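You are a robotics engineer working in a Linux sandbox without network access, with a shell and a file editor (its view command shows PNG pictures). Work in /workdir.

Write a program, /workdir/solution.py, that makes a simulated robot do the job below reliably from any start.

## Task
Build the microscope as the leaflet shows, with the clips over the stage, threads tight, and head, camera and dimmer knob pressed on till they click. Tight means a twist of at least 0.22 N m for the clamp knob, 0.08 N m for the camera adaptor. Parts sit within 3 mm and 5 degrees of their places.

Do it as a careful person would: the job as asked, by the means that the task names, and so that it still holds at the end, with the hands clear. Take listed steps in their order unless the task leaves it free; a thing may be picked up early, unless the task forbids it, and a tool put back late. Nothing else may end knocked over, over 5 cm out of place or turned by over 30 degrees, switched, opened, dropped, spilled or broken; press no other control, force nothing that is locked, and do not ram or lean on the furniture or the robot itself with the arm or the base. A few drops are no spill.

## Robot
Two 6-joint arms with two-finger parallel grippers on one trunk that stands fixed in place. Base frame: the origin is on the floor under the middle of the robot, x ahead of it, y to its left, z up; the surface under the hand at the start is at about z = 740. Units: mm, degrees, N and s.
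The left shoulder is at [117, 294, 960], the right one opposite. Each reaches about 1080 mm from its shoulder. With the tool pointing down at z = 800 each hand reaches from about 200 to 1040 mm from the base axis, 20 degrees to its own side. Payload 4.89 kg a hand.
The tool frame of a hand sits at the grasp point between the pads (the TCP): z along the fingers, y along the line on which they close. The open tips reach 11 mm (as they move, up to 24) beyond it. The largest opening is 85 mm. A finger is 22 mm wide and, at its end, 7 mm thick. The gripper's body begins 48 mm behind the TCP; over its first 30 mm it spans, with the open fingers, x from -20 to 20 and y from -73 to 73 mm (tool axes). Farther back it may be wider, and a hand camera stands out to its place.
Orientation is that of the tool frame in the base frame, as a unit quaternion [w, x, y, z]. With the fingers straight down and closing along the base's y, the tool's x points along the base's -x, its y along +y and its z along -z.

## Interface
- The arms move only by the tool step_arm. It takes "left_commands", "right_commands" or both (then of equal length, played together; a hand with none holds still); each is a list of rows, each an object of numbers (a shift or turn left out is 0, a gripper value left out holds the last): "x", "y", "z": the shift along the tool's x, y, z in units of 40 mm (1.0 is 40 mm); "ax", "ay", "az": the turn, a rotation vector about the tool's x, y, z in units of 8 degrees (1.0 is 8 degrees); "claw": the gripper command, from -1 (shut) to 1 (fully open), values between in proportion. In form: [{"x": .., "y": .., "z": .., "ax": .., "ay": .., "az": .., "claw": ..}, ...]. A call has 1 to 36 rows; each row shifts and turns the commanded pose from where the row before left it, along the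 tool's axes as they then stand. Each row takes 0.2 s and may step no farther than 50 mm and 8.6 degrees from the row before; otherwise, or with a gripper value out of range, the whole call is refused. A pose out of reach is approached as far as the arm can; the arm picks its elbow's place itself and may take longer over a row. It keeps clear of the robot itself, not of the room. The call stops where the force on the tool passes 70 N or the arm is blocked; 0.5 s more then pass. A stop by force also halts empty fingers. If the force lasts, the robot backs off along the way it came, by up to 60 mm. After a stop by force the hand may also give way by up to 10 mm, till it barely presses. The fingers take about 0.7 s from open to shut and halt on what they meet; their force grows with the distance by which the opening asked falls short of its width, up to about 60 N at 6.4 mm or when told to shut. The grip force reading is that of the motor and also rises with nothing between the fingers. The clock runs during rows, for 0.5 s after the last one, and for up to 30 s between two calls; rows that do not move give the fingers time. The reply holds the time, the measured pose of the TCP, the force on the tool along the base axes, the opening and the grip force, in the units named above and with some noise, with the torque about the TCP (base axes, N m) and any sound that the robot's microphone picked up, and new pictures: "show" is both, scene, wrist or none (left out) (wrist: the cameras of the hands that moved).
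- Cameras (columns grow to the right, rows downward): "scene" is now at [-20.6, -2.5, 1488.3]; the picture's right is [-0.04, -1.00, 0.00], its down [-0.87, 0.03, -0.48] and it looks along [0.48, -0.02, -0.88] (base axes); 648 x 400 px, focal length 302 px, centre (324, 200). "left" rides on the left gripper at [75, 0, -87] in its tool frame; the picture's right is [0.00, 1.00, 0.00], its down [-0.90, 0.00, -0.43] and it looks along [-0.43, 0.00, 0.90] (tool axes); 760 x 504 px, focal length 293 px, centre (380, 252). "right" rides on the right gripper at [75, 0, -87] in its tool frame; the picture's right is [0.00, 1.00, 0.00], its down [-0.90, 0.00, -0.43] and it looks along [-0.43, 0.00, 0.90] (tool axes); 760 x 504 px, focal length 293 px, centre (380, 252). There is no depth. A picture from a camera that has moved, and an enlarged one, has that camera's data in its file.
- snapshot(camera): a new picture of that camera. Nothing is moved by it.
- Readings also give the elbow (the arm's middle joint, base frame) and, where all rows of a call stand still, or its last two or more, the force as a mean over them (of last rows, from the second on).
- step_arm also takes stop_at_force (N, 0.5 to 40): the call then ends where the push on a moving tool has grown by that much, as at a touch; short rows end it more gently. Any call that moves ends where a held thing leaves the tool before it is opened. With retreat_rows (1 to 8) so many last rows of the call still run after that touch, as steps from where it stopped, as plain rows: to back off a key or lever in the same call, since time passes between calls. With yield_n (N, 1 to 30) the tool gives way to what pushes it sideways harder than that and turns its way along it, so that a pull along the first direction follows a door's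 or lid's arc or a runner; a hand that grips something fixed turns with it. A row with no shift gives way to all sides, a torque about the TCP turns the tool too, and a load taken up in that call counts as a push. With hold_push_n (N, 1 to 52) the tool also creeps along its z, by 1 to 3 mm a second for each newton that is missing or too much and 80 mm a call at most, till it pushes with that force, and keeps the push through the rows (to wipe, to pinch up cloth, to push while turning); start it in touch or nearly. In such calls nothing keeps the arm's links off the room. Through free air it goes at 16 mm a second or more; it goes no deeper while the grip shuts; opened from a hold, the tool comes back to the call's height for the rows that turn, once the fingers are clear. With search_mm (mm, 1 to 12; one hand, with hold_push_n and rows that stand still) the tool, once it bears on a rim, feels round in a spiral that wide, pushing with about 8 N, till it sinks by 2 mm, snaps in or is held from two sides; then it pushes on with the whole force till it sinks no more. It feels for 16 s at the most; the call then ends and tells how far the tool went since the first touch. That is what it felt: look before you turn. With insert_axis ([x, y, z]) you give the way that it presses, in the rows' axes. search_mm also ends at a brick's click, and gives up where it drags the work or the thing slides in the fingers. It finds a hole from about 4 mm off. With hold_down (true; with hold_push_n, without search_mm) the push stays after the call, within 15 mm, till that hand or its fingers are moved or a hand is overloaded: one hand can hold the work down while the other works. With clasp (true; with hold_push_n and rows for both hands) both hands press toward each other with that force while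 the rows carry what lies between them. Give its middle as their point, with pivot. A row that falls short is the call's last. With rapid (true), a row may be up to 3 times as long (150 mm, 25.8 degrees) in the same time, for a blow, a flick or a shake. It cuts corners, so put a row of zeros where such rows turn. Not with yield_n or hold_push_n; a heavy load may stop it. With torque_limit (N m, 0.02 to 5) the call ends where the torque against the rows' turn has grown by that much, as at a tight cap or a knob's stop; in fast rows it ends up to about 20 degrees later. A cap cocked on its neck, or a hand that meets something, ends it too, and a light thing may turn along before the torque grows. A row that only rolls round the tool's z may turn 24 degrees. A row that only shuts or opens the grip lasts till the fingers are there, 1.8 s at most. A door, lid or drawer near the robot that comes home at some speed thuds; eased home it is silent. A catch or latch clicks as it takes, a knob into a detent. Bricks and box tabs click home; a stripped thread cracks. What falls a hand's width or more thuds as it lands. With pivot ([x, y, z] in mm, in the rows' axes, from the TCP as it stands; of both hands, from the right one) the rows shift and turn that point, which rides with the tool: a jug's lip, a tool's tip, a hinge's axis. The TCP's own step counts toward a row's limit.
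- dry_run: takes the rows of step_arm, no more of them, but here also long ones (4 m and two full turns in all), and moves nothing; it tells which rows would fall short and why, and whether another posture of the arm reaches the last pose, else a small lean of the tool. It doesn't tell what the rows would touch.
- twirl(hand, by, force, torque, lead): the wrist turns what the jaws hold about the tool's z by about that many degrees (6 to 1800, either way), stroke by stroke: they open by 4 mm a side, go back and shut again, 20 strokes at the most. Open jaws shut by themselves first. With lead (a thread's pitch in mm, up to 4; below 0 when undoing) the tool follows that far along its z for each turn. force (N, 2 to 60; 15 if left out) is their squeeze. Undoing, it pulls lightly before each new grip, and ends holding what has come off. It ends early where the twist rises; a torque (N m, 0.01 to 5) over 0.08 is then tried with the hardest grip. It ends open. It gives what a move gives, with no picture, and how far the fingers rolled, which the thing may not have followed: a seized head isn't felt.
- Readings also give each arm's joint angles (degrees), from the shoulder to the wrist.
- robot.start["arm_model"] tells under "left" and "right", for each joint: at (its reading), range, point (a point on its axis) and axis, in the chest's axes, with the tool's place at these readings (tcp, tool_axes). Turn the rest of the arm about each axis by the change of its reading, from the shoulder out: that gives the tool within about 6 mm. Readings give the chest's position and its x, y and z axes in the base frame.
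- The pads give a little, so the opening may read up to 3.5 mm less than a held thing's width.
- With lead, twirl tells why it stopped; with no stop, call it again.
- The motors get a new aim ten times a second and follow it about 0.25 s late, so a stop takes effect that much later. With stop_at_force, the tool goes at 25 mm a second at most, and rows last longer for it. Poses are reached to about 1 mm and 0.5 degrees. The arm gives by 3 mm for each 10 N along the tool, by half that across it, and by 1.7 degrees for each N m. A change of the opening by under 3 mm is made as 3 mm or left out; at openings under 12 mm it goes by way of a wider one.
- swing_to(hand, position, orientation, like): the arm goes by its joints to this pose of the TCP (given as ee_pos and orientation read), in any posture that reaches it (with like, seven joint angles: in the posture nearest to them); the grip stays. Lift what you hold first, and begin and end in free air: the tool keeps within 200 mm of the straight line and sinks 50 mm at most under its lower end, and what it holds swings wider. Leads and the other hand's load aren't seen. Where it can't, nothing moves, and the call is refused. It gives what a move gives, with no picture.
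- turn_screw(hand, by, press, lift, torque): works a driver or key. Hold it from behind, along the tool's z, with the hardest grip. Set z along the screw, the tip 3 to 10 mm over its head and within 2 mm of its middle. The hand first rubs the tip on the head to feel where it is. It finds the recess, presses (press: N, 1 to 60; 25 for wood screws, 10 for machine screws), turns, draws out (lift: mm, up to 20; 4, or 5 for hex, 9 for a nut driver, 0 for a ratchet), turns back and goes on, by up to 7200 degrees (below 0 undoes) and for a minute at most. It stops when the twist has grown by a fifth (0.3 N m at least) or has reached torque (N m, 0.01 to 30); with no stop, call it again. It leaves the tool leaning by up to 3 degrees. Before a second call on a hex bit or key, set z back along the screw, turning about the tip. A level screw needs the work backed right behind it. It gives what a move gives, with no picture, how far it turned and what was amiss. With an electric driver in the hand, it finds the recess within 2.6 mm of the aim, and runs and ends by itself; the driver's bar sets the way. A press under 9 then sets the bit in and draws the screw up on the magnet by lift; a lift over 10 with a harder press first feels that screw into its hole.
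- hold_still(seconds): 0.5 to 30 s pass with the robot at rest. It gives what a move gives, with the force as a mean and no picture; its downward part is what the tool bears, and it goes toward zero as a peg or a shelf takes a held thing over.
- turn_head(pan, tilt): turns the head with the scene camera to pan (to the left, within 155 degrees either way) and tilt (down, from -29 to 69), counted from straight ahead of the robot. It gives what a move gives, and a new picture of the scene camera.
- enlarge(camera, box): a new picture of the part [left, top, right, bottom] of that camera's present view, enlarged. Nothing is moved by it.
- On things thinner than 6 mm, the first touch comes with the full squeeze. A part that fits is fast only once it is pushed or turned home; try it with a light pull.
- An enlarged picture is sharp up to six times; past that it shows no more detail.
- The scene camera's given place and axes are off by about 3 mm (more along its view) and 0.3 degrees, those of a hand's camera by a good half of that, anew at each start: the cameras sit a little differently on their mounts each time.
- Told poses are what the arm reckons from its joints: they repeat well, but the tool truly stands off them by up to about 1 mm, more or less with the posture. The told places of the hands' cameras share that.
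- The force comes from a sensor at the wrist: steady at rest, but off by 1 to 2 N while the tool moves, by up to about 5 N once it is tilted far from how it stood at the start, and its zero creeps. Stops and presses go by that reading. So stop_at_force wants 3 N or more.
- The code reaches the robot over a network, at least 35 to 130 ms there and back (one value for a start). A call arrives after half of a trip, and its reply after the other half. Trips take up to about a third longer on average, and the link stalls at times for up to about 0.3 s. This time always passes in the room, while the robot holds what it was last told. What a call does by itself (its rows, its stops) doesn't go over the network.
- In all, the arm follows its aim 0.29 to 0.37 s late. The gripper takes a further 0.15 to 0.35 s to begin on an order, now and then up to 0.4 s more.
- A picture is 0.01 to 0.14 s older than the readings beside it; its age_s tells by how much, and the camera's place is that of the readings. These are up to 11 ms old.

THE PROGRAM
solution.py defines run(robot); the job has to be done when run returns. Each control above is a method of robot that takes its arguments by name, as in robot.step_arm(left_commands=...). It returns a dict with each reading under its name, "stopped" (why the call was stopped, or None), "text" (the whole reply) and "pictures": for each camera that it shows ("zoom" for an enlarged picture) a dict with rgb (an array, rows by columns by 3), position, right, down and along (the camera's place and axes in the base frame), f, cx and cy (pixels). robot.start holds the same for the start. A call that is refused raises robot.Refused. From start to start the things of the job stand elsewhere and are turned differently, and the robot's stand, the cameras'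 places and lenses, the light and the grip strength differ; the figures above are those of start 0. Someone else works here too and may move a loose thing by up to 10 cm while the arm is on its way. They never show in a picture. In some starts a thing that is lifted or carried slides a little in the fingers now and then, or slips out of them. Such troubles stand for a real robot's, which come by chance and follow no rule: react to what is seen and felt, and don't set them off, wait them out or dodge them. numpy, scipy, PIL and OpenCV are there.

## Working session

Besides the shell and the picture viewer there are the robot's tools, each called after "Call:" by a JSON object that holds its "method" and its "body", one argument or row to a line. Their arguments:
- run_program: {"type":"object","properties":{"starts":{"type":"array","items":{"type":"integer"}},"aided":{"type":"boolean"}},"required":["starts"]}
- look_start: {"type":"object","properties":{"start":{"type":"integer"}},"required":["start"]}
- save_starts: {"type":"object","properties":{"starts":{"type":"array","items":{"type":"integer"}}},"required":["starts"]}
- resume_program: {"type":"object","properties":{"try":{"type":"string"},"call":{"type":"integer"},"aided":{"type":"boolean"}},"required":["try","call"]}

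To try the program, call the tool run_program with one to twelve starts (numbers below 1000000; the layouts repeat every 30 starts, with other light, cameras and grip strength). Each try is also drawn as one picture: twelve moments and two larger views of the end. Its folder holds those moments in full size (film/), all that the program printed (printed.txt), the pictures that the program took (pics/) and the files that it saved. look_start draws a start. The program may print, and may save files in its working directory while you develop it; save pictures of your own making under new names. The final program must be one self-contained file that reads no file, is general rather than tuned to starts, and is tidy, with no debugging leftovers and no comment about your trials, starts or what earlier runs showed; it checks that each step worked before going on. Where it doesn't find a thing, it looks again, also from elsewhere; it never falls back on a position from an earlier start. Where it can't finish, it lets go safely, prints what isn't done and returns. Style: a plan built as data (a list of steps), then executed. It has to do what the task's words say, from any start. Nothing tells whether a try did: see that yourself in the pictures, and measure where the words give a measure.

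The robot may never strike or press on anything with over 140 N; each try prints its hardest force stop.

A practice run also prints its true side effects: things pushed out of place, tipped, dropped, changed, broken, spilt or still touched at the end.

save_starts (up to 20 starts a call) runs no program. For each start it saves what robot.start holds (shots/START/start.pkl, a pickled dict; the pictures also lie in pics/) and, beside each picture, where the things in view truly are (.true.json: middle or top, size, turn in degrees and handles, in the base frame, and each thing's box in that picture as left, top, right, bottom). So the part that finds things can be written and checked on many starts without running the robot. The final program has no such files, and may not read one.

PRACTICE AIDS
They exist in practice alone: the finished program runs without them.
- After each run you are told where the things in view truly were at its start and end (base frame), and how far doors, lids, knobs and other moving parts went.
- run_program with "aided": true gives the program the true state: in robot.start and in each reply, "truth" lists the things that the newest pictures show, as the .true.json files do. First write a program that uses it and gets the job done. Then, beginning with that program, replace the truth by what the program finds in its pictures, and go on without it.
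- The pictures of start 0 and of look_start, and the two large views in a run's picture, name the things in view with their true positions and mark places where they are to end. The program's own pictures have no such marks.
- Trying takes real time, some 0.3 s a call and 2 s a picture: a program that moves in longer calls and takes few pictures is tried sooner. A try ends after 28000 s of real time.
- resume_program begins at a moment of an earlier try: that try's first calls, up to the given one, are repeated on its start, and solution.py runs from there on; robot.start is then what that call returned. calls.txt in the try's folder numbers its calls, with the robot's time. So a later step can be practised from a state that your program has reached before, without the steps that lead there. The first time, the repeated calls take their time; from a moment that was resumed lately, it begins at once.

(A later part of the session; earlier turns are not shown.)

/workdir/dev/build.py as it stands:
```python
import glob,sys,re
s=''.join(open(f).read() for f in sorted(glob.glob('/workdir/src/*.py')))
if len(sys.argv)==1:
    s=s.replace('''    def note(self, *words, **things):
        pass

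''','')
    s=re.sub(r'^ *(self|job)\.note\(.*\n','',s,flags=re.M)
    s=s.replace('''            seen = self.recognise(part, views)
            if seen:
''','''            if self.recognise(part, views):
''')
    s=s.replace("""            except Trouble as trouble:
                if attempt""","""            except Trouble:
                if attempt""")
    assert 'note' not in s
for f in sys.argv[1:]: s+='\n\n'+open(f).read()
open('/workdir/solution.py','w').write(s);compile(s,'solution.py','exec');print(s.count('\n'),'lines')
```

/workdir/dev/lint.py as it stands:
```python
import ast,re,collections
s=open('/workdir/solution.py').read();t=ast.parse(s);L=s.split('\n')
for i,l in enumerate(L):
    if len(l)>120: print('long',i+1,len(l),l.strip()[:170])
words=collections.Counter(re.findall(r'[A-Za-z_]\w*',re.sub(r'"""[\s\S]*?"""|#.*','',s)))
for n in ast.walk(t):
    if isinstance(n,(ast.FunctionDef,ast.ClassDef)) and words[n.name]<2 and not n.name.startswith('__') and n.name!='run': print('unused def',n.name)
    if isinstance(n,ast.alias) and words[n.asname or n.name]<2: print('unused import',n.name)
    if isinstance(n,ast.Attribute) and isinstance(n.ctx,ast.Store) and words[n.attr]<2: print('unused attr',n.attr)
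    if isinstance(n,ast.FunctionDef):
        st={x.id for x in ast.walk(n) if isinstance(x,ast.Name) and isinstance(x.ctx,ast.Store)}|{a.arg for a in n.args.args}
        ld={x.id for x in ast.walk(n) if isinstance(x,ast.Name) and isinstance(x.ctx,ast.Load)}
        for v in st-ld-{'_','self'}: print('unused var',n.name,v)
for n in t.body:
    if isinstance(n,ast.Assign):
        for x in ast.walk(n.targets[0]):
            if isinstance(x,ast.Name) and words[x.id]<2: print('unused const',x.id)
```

```bash
cd /workdir && cp -r src tmp/src_024 && python dev/build.py && python dev/lint.py; wc -l solution.py; sed -n 1,620p solution.py
```

```text
2945 lines
2945 solution.py
"""Builds the microscope from its kit, as the leaflet shows.

The parts are found by fitting models of them to the cameras' pictures. PLAN lists the leaflet's steps; for each
the program looks at its part, chooses a grasp, puts the part in, presses or screws it home, and looks whether it
sits before it goes on.
"""
import copy
import itertools
import math
from contextlib import suppress
from dataclasses import dataclass, field
from functools import cache, cached_property

import cv2
import numpy as np
from scipy import ndimage
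from scipy.spatial import ConvexHull
from scipy.spatial.transform import Rotation

# ---------------------------------------------------------------------------
# Geometry: poses are 4 x 4 matrices, lengths mm, angles degrees
# ---------------------------------------------------------------------------

X, Y, Z = np.eye(3)


def unit(v):
    v = np.asarray(v, float)
    return v / np.maximum(np.linalg.norm(v, axis=-1, keepdims=True), 1e-12)


def pose(rotation=None, position=(0, 0, 0)):
    T = np.eye(4)
    if rotation is not None:
        T[:3, :3] = rotation
    T[:3, 3] = position
    return T


def shift(x=0.0, y=0.0, z=0.0):
    return pose(None, (x, y, z))


def turn(axis, degrees):
    return pose(Rotation.from_rotvec(unit(axis) * math.radians(degrees)).as_matrix())


def moved(T, by):
    """T shifted by a vector in the outer frame."""
    return pose(T[:3, :3], T[:3, 3] + by)


def turned(T, rotation, about):
    """T turned in the outer frame about a point."""
    R = rotation[:3, :3]
    return pose(R @ T[:3, :3], R @ (T[:3, 3] - about) + about)


def inverse(T):
    return pose(T[:3, :3].T, -T[:3, :3].T @ T[:3, 3])


def apply(T, points):
    """Points through one pose, or through a stack of poses."""
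    points = np.asarray(points, float)
    if T.ndim == 2:
        return points @ T[:3, :3].T + T[:3, 3]
    return points @ T[:, :3, :3].transpose(0, 2, 1) + T[:, None, :3, 3]


def rotvec(R):
    return Rotation.from_matrix(R[..., :3, :3]).as_rotvec(degrees=True)


def angle(a, b):
    return math.degrees(math.acos(np.clip(unit(a) @ unit(b), -1, 1)))


def align(a, b):
    """The smallest turn that takes direction a to direction b."""
    axis = np.cross(unit(a), unit(b))
    if np.linalg.norm(axis) < 1e-9:
        axis = np.cross(a, X if abs(unit(a)[0]) < 0.9 else Y)
    return turn(axis, angle(a, b))


def heading(v):
    return math.degrees(math.atan2(v[1], v[0]))


def bearing(degrees):
    return np.array([math.cos(math.radians(degrees)), math.sin(math.radians(degrees)), 0.0])


def wrap(degrees, period=360.0):
    return (degrees + period / 2) % period - period / 2


def gap(A, B):
    """Distance and angle between two poses."""
    return (float(np.linalg.norm(A[:3, 3] - B[:3, 3])),
            float(np.linalg.norm(rotvec(A[:3, :3].T @ B[:3, :3]))))


def frame(z, y, position=(0, 0, 0)):
    """The pose with this z axis and its y axis as near to y as it can be."""
    z = unit(z)
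    x = unit(np.cross(y, z))
    return pose(np.column_stack([x, np.cross(z, x), z]), position)


def between(A, B, fractions):
    """Poses on the straight way from A to B."""
    s = np.asarray(fractions, float)[:, None]
    out = np.tile(np.eye(4), (len(s), 1, 1))
    out[:, :3, 3] = A[:3, 3] + s * (B[:3, 3] - A[:3, 3])
    way = rotvec(A[:3, :3].T @ B[:3, :3])
    out[:, :3, :3] = A[:3, :3] @ Rotation.from_rotvec(s * way, degrees=True).as_matrix()
    return out


# ---------------------------------------------------------------------------
# Shapes: profiles swept round a point (turned parts) or a rectangle (boxes)
# ---------------------------------------------------------------------------

BLACK, GREY, GLASS, WHITE, STEEL, RED, BLUE, BRASS, YELLOW, ORANGE, MAT, TABLE, OTHER = range(13)      # materials
LENS_ROOM = 15.0    # nothing but its own housing is this near to a camera


class Solid:
    """A profile swept round a core rectangle, or cut out of its shape's other solids.

    The profile is a closed list of (offset from the core, height[, material from here on])
    that runs outward along the bottom, up the outside and inward along the top.
    """

    def __init__(self, profile, core=(0, 0), at=None, cut=False):
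        self.outline = np.array([p[:2] for p in profile], float)
        self.materials = list(itertools.accumulate(
            profile[1:], lambda last, p: p[2] if len(p) > 2 else last, initial=profile[0][2]))
        self.core = np.array(core, float)
        self.at = np.eye(4) if at is None else at
        self.back = inverse(self.at).astype(np.float32)
        self.cut = cut
        self.hub = -self.core.min()
        self._tabulate()

    def _tabulate(self):
        outline = self.outline.copy()
        outline[outline[:, 0] <= self.hub, 0] -= 50
        self.low = (self.outline.min(0) - (0, 6) - (6 * (self.outline[:, 0].min() > self.hub), 0))
        span = self.outline.max(0) + 6 - self.low
        self.step = max(0.06, math.sqrt(span.prod() / 250e3))
        inside = np.zeros(np.ceil(span / self.step).astype(int)[::-1], np.uint8)
        corners = np.round(((outline - self.low) / self.step - 0.5) * 16).astype(np.int32)
        cv2.fillPoly(inside, [corners], 1, shift=4)
        outward, inward = (cv2.distanceTransform(m, cv2.DIST_L2, cv2.DIST_MASK_PRECISE)
                           for m in (1 - inside, inside))
        self.table = ((outward - np.maximum(inward - 1, 0)) * self.step).astype(np.float32)

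    def distance(self, points):
        p = points @ self.back[:3, :3].T + self.back[:3, 3]
        a = np.abs(p[..., 0]) - np.float32(self.core[0])
        b = np.abs(p[..., 1]) - np.float32(self.core[1])
        d = np.sqrt(np.maximum(a, 0) ** 2 + np.maximum(b, 0) ** 2) + np.minimum(np.maximum(a, b), 0)
        u = (d - float(self.low[0])) / self.step
        v = (p[..., 2] - float(self.low[1])) / self.step
        rows, columns = self.table.shape
        i, j = np.clip(u, 0, columns - 0.5), np.clip(v, 0, rows - 0.5)
        beyond = np.sqrt((u - i) ** 2 + (v - j) ** 2) * self.step
        return self.table[j.astype(np.int32), i.astype(np.int32)] + beyond

    def _stations(self, spacing):
        """Round the outline: a place on the core (-1..1 each way) and the outward direction."""
        stations = []
        corners = [(1, 1), (-1, 1), (-1, -1), (1, -1)]
        arc = 6 if self.core.any() else 12
        for k, corner in enumerate(corners):
            stations += [(*corner, 90 * (k + i / arc)) for i in range(arc)]
            count = math.ceil(2 * self.core[k % 2] / spacing)
            ahead = np.subtract(corners[(k + 1) % 4], corner)
            stations += [(*(corner + ahead * i / count), 90 * (k + 1)) for i in range(count)]
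        return np.array(stations + [(1, 1, 360)], float)

    def mesh(self, spacing):
        """Faces (middle, normal, area, material) and edges (middle, way, normals, crease)."""
        ends = np.roll(self.outline, -1, 0)
        way = unit(ends - self.outline)
        stations = self._stations(spacing)
        phi = np.radians(stations[:, 2])
        out = np.column_stack([np.cos(phi), np.sin(phi)])
        between_stations = unit(out[:-1] + out[1:])
        flip = -1 if self.cut else 1

        def ring(d, z):
            flat = stations[:, :2] * (self.core + min(d, 0)) + max(d, 0) * out
            return np.column_stack([flat, np.full(len(flat), z)])

        def normals(k):
            rise = np.full(len(between_stations), -way[k, 0])
            return flip * np.column_stack([between_stations * way[k, 1], rise])

        faces, edges = [], []
        for k, (start, end) in enumerate(zip(self.outline, ends)):
            if max(start[0], end[0]) <= self.hub:
                continue
            count = math.ceil(np.linalg.norm(end - start) / spacing - 1e-6)
            rings = [ring(*(start + (end - start) * i / count)) for i in range(count + 1)]
            normal, ones = normals(k), np.ones(len(out) - 1)
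            crease = start[0] > self.hub and (way[k] @ way[k - 1] < 0.88 or self.materials[k] != self.materials[k - 1])
            edges.append(((rings[0][1:] + rings[0][:-1]) / 2, np.diff(rings[0], axis=0),
                          normals(k - 1), normal, ones * crease))
            sharp = (stations[:-1, 2] % 90 == 45) & (max(start[0], end[0]) < 0.3)
            for lower, upper in zip(rings, rings[1:]):
                middle, along = (lower + upper) / 2, (upper - lower)[:-1]
                area = np.linalg.norm(np.cross(np.diff(middle, axis=0), along), axis=1)
                faces.append(((middle[1:] + middle[:-1]) / 2, normal, area, ones * self.materials[k]))
                if abs(way[k, 1]) > 0.1:
                    edges.append((middle[:-1], along, np.roll(normal, 1, 0), normal, sharp))
        faces, edges = ([np.concatenate(column) for column in zip(*rows)] for rows in (faces, edges))
        R = self.at[:3, :3].T
        return ([apply(self.at, faces[0]), faces[1] @ R, faces[2], faces[3].astype(int)],
                [apply(self.at, edges[0]), edges[1] @ R, edges[2] @ R, edges[3] @ R, edges[4] > 0])


def lathe(*profile, at=None, cut=False):
    return Solid(profile, at=at, cut=cut)


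def disc(radius, bottom, top, material, chamfer=0.0, at=None):
    c = max(chamfer, 0.01)
    return lathe((0, bottom, material), (radius - c, bottom), (radius, bottom + c), (radius, top - c),
                 (radius - c, top), (0, top), at=at)


def bore(radius, bottom, top, material, at=None, chamfer=0.01, floor=None):
    """A blind hole from above; the rim is at top."""
    return lathe((0, bottom, material if floor is None else floor), (radius, bottom, material),
                 (radius, top - chamfer), (radius + chamfer, top), (radius + chamfer, top + 3, OTHER),
                 (0, top + 3), at=at, cut=True)


def block(size, bottom, top, material, corner=0.0, fillet=0.0, at=None, hole=None, floor=None,
          chamfer=0.8):
    """A box with rounded corners and edges, and a square hole through it or down to a floor."""
    core = np.array(size) / 2 - corner
    arc = np.radians([0, 11, 33.5, 56.5, 79, 90]) if fillet else np.zeros(1)
    profile = [(corner - fillet * (1 - math.sin(a)), bottom + fillet * (1 - math.cos(a))) for a in arc]
    profile += [(d, top + bottom - z) for d, z in reversed(profile)]
    hub = -core.min()
    if hole is None:
        profile = [(hub, bottom), *profile, (hub, top)]
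    else:
        d = hole / 2 + hub
        profile += [(d + chamfer, top), (d, top - chamfer)]
        if floor is None:
            profile += [(d, bottom + chamfer), (d + chamfer, bottom)]
        else:
            profile = [(hub, bottom), *profile, (d, floor), (hub, floor)]
    return Solid([(*profile[0], material), *profile[1:]], core, at)


def thin_out(points, spacing):
    """Indices of about one point in each cell of this size."""
    return np.unique(np.round(points / spacing), axis=0, return_index=True)[1]


class Shape:
    """Solids that make one rigid thing, with samples of its surface and its edges.

    symmetry is the turn about z that leaves it as it was: 0 for a round thing.
    tips tells whether it may be found lying or leaning, flips whether it is the same upside down.
    """
    scale = np.ones(3, np.float32)

    def __init__(self, name, solids, symmetry=360, spacing=2.0, tips=True, flips=False):
        self.name, self.symmetry, self.spacing, self.tips, self.flips = name, symmetry, spacing, tips, flips
        self.solids = sorted(solids, key=lambda solid: solid.cut)
        meshes = [solid.mesh(spacing) for solid in self.solids]
        self.hulls = [(solid, edges[0][ConvexHull(edges[0], qhull_options="QJ").vertices])
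                      for solid, (_, edges) in zip(self.solids, meshes) if not solid.cut]
        faces, edges = ([np.concatenate(column) for column in zip(*rows)] for rows in zip(*meshes))
        keep = self._exposed(faces[0], faces[1]) & (faces[2] > 1e-3)
        self.points, self.normals, self.areas, self.materials = (a[keep] for a in faces)
        keep = self._exposed(edges[0], unit(edges[2] + edges[3])) & (np.abs(edges[1]).sum(1) > 0.05)
        self.edges, self.ways, self.before, self.after, self.creases = (a[keep] for a in edges)
        self.low, self.high = self.edges.min(0), self.edges.max(0)
        self.middle = (self.low + self.high) / 2
        self.radius = float(np.linalg.norm(self.edges - self.middle, axis=1).max())
        self.corners = self.edges[ConvexHull(self.edges).vertices]
        skin = np.concatenate([self.edges[self.creases], self.edges, self.points])
        self.skin = skin[thin_out(skin, max(4.0, 1.3 * spacing))]
        feet = np.concatenate([self.corners, self.edges[self.creases]])
        self.feet = feet[thin_out(feet, 2 + self.radius / 6)].astype(np.float32)

    def _exposed(self, points, normals):
        depth = 0.1 + 2 * max(solid.step for solid in self.solids)
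        return (np.abs(self.distance(points)) < depth) & (self.distance(points + 3 * depth * normals) > 0)

    def distance(self, points):
        """Signed distance from the surface, in the shape's own frame."""
        points = np.asarray(points, np.float32) / self.scale
        d = self.solids[0].distance(points)
        for solid in self.solids[1:]:
            d = np.maximum(d, -solid.distance(points)) if solid.cut else np.minimum(d, solid.distance(points))
        return d

    def squashed(self, factor):
        """The shape with the edges that it shows when it is pressed together along y."""
        shape = copy.copy(self)
        shape.scale = np.array([1, factor, 1], np.float32)
        shape.edges, shape.ways = self.edges * shape.scale, self.ways * shape.scale
        return shape

    @cached_property
    def walls(self):
        """For each solid, the planes of its hull."""
        return [ConvexHull(hull, qhull_options="QJ").equations for _, hull in self.hulls]

    @cached_property
    def balance(self):
        """Its centre of mass."""
        points = np.random.default_rng(0).uniform(self.low, self.high, (30000, 3))
        return points[self.distance(points) < 0].mean(0) * ((1, 0, 1) if self.symmetry == 360 else (0, 0, 1))

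    @cached_property
    def rests(self):
        """Turns in which the shape comes to lie when it is dropped on a level surface."""
        rng, corners = np.random.default_rng(0), (self.corners - self.balance).astype(np.float32)
        downs = unit(rng.normal(size=(100, 3)))
        for wobble in np.geomspace(0.25, 0.004, 30):
            tries = unit(downs[:, None] + wobble * rng.normal(size=(100, 8, 3)) * (np.arange(8) > 0)[:, None])
            downs = tries[np.arange(100), (tries.astype(np.float32) @ corners.T).max(2).argmin(1)]
        return np.array([align(down, -Z) for down in downs])

    @property
    def stands(self):
        """Whether it can be stood upright on a level surface."""
        sole = self.corners[self.corners[:, 2] < self.low[2] + 0.3, :2] - self.balance[:2]
        return bool(ConvexHull(sole).equations[:, 2].max() < -4)

    def rests_near(self, T):
        """The few different rests that are the least tilted from T, each turned as T is."""
        rests = np.concatenate([np.eye(4)[None][:self.stands], self.rests])
        ups = rests[:, 2, :3]
        if self.symmetry == 0:
            ups = np.outer(np.hypot(ups[:, 0], ups[:, 1]), bearing(heading(T[2, :3]))) + ups * Z
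        chosen = []
        for up in ups[np.argsort(-ups @ T[2, :3])]:
            if ((ups @ up > 0.995).sum() >= 5 or up[2] == 1) and all(angle(up, other) > 40 for other in chosen):
                chosen.append(up)
        return [align(T[:3, :3] @ up, Z) @ pose(T[:3, :3]) for up in chosen[:3]]

    def copies(self, T, step=15):
        """The poses that can't be told from T."""
        return np.array([T @ turn(Z, spin) for spin in range(0, 360, self.symmetry or step)])

    def apart(self, A, B):
        """Distance and angle between two of its poses."""
        distance = float(np.linalg.norm(apply(A, self.middle) - apply(B, self.middle)))
        if self.symmetry == 0:
            return distance, angle(A[:3, 2], B[:3, 2])
        return distance, min(gap(A, T)[1] for T in self.copies(B))

    def hides(self, points, eye):
        """Which points the shape hides from the eye; both are given in its own frame."""
        toward = unit(eye - points)
        along = np.einsum("ij,ij->i", self.middle - points, toward)
        half = self.radius ** 2 - ((self.middle - points) ** 2).sum(1) + along ** 2
        half = np.sqrt(np.maximum(half, 0))
        at = np.maximum(along - half, 0.2)
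        end = np.minimum(along + half, np.linalg.norm(eye - points, axis=1) - LENS_ROOM)
        hidden = np.zeros(len(points), bool)
        live = np.flatnonzero(at < end)
        while len(live):
            steps = at[live, None] + np.arange(6) * (0.25 + 0.06 * np.minimum(at[live, None], 20))
            d = self.distance(points[live, None] + steps[..., None] * toward[live, None])
            hidden[live] = d.min(1) < -0.02
            at[live] = steps[:, -1] + np.maximum(d[:, -1], 0.4)
            live = live[~hidden[live] & (at[live] < end[live])]
        return hidden

    def outline(self, eye, most, rng, wanted=True):
        """Indices of up to most of the wanted edge samples that show from the eye, evenly spread."""
        toward = unit(eye - self.edges)
        facing = (self.before * toward).sum(1) * (self.after * toward).sum(1)
        length = np.linalg.norm(np.cross(self.ways, toward), axis=1) * (self.creases | (facing < 0)) * wanted
        if not length.any():
            return np.zeros(0, int)
        chosen = np.unique(spread(length, 4 * most, rng))
        lifted = self.edges[chosen] + 0.15 * unit(self.before[chosen] + self.after[chosen])
        chosen = chosen[~self.hides(lifted, eye)]
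        return chosen[spread(np.ones(len(chosen)), most, rng)] if len(chosen) > most else chosen


def spread(weights, count, rng):
    """count indices, each as often as its weight asks."""
    total = np.cumsum(weights)
    return np.searchsorted(total, (np.arange(count) + rng.uniform(0.1, 0.9, count)) * total[-1] / count)


@dataclass(eq=False)
class Body:
    """A shape at a pose."""
    shape: Shape
    T: np.ndarray

    @property
    def middle(self):
        return apply(self.T, self.shape.middle)

    @property
    def skin(self):
        return apply(self.T, self.shape.skin)

    @property
    def bounds(self):
        corners = apply(self.T, self.shape.corners)
        return corners.min(0), corners.max(0)

    def distance(self, points):
        return self.shape.distance(apply(inverse(self.T), points))

    def hides(self, points, eye):
        back = inverse(self.T)
        return self.shape.hides(apply(back, points), apply(back, eye))

    def near(self, other, margin=0.0):
        return np.linalg.norm(self.middle - other.middle) < self.shape.radius + other.shape.radius + margin

    def encloses(self, points):
        """Which points lie in a part or in one of its holes; furniture encloses nothing."""
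        local = apply(inverse(self.T), points)
        inside = np.any([(local @ walls[:, :3].T + walls[:, 3]).max(-1) < 0 for walls in self.shape.walls], 0)
        return inside & (self.shape.tips and self.shape.spacing <= 3)

    def overlaps(self, other):
        """Whether the two take the same room."""
        if max(self.shape.spacing, other.shape.spacing) > 3 or not self.near(other):
            return False
        small, large = sorted((self, other), key=lambda body: body.shape.radius)
        return (large.distance(small.skin) < 0.5).mean() > 0.35


def clearance(points, radii, bodies, far=30.0):
    """For each set of balls (sets x balls x 3), its distance from the bodies, up to far."""
    least = np.full(len(points), far)
    radii = np.broadcast_to(radii, points.shape[1])
    reach = far + radii.max()
    low, high = points.min(1) - reach, points.max(1) + reach
    for body in bodies:
        lowest, highest = body.bounds
        sets = np.flatnonzero(((low < highest) & (high > lowest)).all(1))
        if len(sets):
            off = np.abs(points[sets] - (lowest + highest) / 2) - (highest - lowest) / 2
            i, j = np.nonzero(np.maximum(np.maximum(off[..., 0], off[..., 1]), off[..., 2]) - radii
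                              < least[sets, None])
            np.minimum.at(least, sets[i], body.distance(points[sets[i], j]) - radii[j])
    return least


def clearance_at(poses, points, radii, bodies, far):
    """The clearance of one set of balls at each of many poses."""
    batches = np.array_split(poses.astype(np.float32), 1 + len(poses) * len(points) // 150_000)
    return np.concatenate([clearance(apply(batch, points), radii, bodies, far) for batch in batches if len(batch)])


# ---------------------------------------------------------------------------
# The kit. Each part stands on z = 0 as it does in the finished microscope;
# x runs from the stage to the column, y to the left.
# ---------------------------------------------------------------------------

SIDEWAYS = turn(X, 90)      # takes a solid's z to -y
DECK = 22.0                 # the top of the base plate
COLUMN = 95.0               # from the optical axis to the column
CLIP_HOLES = ((25.0, 50.0), (25.0, -50.0))
DIMMER_PIN = (-55.0, -50.0)
TUBE_HOLES = ((-16.0, 34.0), (-16.0, -34.0))
PHOTO_PORT = 21.7           # from the optical axis to the head's threaded stud


def sleeve(height, material, x=0.0):
    return block((34, 34), 0, height, material, 2.5, 2, shift(x), hole=22.6, chamfer=1.2)


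def rack(name, size, height, radius, depth):
    return Shape(name, [block(size, 0, height, GREY, 3, 1),
                        *(bore(radius, height - depth, height, BLACK, shift(0, y), 0.6) for y in (30, -30))],
                 180, tips=False)


def make_kit():
    shapes = [
        Shape("base", [
            block((210, 150), 0, DECK, WHITE, 6.5, 0, shift(25)),
            block((22, 22), DECK - 1, DECK + 120, STEEL, 1, 1, shift(COLUMN)),
            disc(4, DECK + 119, DECK + 140, STEEL, 0.8, shift(COLUMN)),
            disc(3, DECK - 1, DECK + 10, STEEL, 0.6, shift(*DIMMER_PIN)),
            bore(28.5, DECK - 3, DECK, WHITE),
            *(bore(3.2, DECK - 15, DECK, BLACK, shift(*hole)) for hole in CLIP_HOLES)], spacing=3, tips=False),
        Shape("dimmer knob", [lathe(
            (0, 10, BLACK), (3.1, 10), (3.1, 0), (9.5, 0), (10, 0.5), (10, 14.3), (9.3, 15),
            (8.1, 15, YELLOW), (0, 15))], 0),
        Shape("stage plate", [disc(28, 0, 12, BLACK, 0.7)], 0, flips=True),
        Shape("stage clip", [
            lathe((0, 0, STEEL), (2.1, 0), (3, 0.9), (3, 14), (6.5, 14), (7, 14.5), (7, 26.2), (7.2, 26.3),
                  (7.2, 35.3), (6.4, 36), (0, 36)),
            block((36, 8.6), 23.1, 24.3, STEEL, at=shift(22))], spacing=1.5),
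        Shape("long spacer", [sleeve(40, BLACK)], 90, flips=True),
        Shape("ring light", [
            lathe((18.3, 0, WHITE), (28.7, 0), (28.7, 3.8, BLACK), (28.7, 11.2), (27.9, 12), (19.1, 12),
                  (18.3, 11.2)),
            block((56, 22), 0, 12, BLACK, 1, 1, shift(52)), sleeve(28, BLACK, COLUMN)]),
        Shape("short spacer", [sleeve(16, BLUE)], 90, flips=True),
        Shape("focus arm", [
            block((54.4, 54.4), 0, 20, WHITE, 5.5, 2.5, hole=40.6, chamfer=1.2),
            block((58, 28), 0, 20, WHITE, 2, 2, shift(52.5)), sleeve(36, WHITE, COLUMN),
            *(disc(12.2, 16, 28, BLACK, 1, shift(COLUMN, 0, 18) @ turn(X, side)) for side in (90, -90))]),
        Shape("column washer", [lathe(
            (5.4, 0, BRASS), (15.3, 0), (15.9, 0.6), (15.9, 7.4), (15.3, 8), (5.4, 8), (4.4, 7), (4.4, 1))],
              0, flips=True),
        Shape("clamp knob", [lathe(
            (0, 15, RED), (4.25, 15), (4.25, 1.2), (5.4, 0), (16.6, 0), (17.15, 0.5), (17.15, 19.5), (16.6, 20),
            (0, 20))], 0),
        Shape("zoom body", [
            disc(17, 0, 12, STEEL, 1), block((40, 40), 11.8, 43, BLACK, 2, 1.5),
            block((54, 54), 42, 74, WHITE, 5, 3.5, hole=30.6, floor=61), disc(13, 60, 61.4, GLASS),
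            disc(12.3, 26, 38, ORANGE, 1, shift(0, 0, 58) @ SIDEWAYS)]),
        Shape("head", [
            block((30, 30), 0, 11, STEEL, 2, 1), block((44, 40), 10, 40, WHITE, 4, 2, shift(18.7)),
            block((36.4, 105), 10, 40, WHITE, 5, 2, shift(-15.8)),
            disc(5.9, 39.5, 48.5, STEEL, 0.8, shift(PHOTO_PORT)),
            *(bore(11.25, 22, 40, WHITE, shift(*hole), 0.8, GLASS) for hole in TUBE_HOLES)]),
        Shape("camera adaptor", [lathe(
            (0, 12, STEEL), (6, 12), (6, 0.8), (6.8, 0), (13.5, 0), (14, 0.5), (14, 23.5), (13.5, 24),
            (8, 24, BLACK), (8, 33), (7, 34), (5, 34, GLASS), (0, 34))], 0),
        Shape("camera", [lathe(
            (0, 12, BLUE), (8.25, 12), (8.25, 0), (17.3, 0), (18, 0.7), (18, 24, BLACK), (18, 29, BLUE),
            (18, 34.6), (16.5, 36.1), (12, 36.1, BLACK), (0, 36.1))], 0),
        Shape("eye tube", [lathe(
            (0, 0, STEEL), (10, 0), (11, 1), (11, 16), (13.3, 16), (14, 16.7), (14, 20, BLACK),
            (14, 29.5, STEEL), (14, 37.4), (13.4, 38), (10.3, 38), (9.3, 37), (9.3, 22.5),
            (8, 22.5, GLASS), (0, 22.5))], 0),
        Shape("eyepiece", [lathe(
            (0, 0, STEEL), (8, 0), (9, 1), (9, 15, BLACK), (12, 15), (13, 16), (13, 19, WHITE),
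            (13, 21, BLACK), (13, 36.1), (12, 37.1), (9, 37.1, GLASS), (0, 37.1))], 0),
        Shape("eye cup", [lathe(
            (13.35, 0, GREY), (16.4, 0), (16.4, 8), (17.5, 8.1), (17.5, 17.4), (16.9, 18), (12.5, 18), (10.5, 16),
            (10.5, 8.7), (13.35, 8.7))], 0),
        rack("clip rack", (26, 90), 16, 3.35, 15),
        rack("tube rack", (35, 101), 6, 11.5, 4),
        rack("eyepiece rack", (31, 101), 6, 9.5, 4),
        Shape("head rack", [block((48, 48), 0, 14, GREY, 3, 1, hole=31, floor=3)], 90, tips=False),
        Shape("scrap tray", [Solid([(-36.5, 0, RED), (7, 0), (7, 20), (4.5, 20), (4.5, 2), (-36.5, 2)], (41.5, 36.5))],
              180, spacing=3, tips=False),
        Shape("mat", [block((550, 630), 0, 10, MAT, 2)], 180, spacing=12),
        Shape("table", [block((830, 1360), -30, 0, TABLE)], spacing=40),
        Shape("unseen parts", [block((830, 1360), 0, 90, OTHER)], spacing=200),
        Shape("wall", [block((2000, 200), 0, 700, OTHER, at=shift(y=100))], spacing=400),
        Shape("leaflet", [block((305, 430), -4, 0, OTHER, at=turn(Y, -58) @ shift(152.5)),
                          block((70, 430), 0, 110, OTHER, at=shift(125)),
                          block((260, 432), 0, 3, OTHER, at=shift(128))], spacing=12),
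    ]
    return {shape.name: shape for shape in shapes}


KIT = make_kit()

# ---------------------------------------------------------------------------
# The gripper, in its tool frame
# ---------------------------------------------------------------------------

WIDEST = 85.0
LENS = frame((-0.4304, 0, 0.9026), (-0.9026, 0, -0.4304), (75, 0, -87))
FINGER = Shape("finger", [block((22, 37.5), -6.4, 0, OTHER, 4, at=shift(z=-18.75) @ SIDEWAYS),
                          block((15, 7), -44, -5.5, OTHER, at=shift(y=9.6)),
                          block((30, 31), -58, -42, OTHER, 1, at=shift(y=17))], spacing=3)
INNER_LINK = Shape("inner link", [block((39, 13), -3, 60, OTHER)], spacing=6)
OUTER_LINK = Shape("outer link", [block((30, 16), -7, 60, OTHER)], spacing=6)
PALM = Shape("palm", [block((40, 54), -80, -48, OTHER, 2), block((62, 90), -104, -72, OTHER, 20),
                      disc(39, -145, -95, OTHER), block((28, 42), -126, -77, OTHER, 2, at=shift(-44)),
                      block((32, 32), -30, -4, OTHER, 2, at=LENS),
                      block((14, 20), 0, 50, OTHER, at=frame((0.9, 0, 0.43), Y, (35, 0, -126)))], spacing=8)
STAND = Shape("stand", [block((330, 1100), -223, -163, OTHER), block((200, 200), -163, 640, OTHER, at=shift(-150))],
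              spacing=50)
HAND_BALLS = np.array([(0, 0, -105, 50), (0, 35, -50, 40), (0, -35, -50, 40), (0, 0, 0, 45), (78, 0, -98, 26)], float)


def tip_reach(opening):
    """How far beyond the TCP the finger tips are."""
    return math.sqrt(57.5 ** 2 - (opening / 2 - 5.7) ** 2) - 33.0


def hand_parts(opening, tool=np.eye(4)):
    half, tip = opening / 2, tip_reach(opening)
    swing = math.radians(40) - math.asin((half - 5.7) / 57.5)
    knuckle = np.array([0, 30.6 + 37 * math.cos(swing - 0.2), -83.5 + 37 * math.sin(swing - 0.2)])
    root = np.array([0, 13.2, -77.5])
    side = [(FINGER, shift(0, half, tip)),
            (INNER_LINK, frame((0, half + 7.5, tip - 44.5) - root, Y, root)),
            (OUTER_LINK, frame((0, half + 25.5, tip - 51) - knuckle, Y, knuckle))]
    return [Body(shape, tool @ mirror @ T) for shape, T in side for mirror in (np.eye(4), turn(Z, 180))] + [
        Body(PALM, tool)]


@cache
def hand_skin(opening):
    """Points on the gripper, and how far clear of things each is to stay."""
    parts = hand_parts(opening)
    return (np.concatenate([part.skin for part in parts]),
            np.concatenate([np.full(len(part.shape.skin), 0.0 if part.shape is FINGER else 3.0) for part in parts]))


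# ---------------------------------------------------------------------------
# An arm's joints and links
# ---------------------------------------------------------------------------

class Chain:
    """The six joints of an arm, from the robot's own account of them."""
    FOLDED = 146.0      # the elbow's angle beyond which the arm comes too near itself
```

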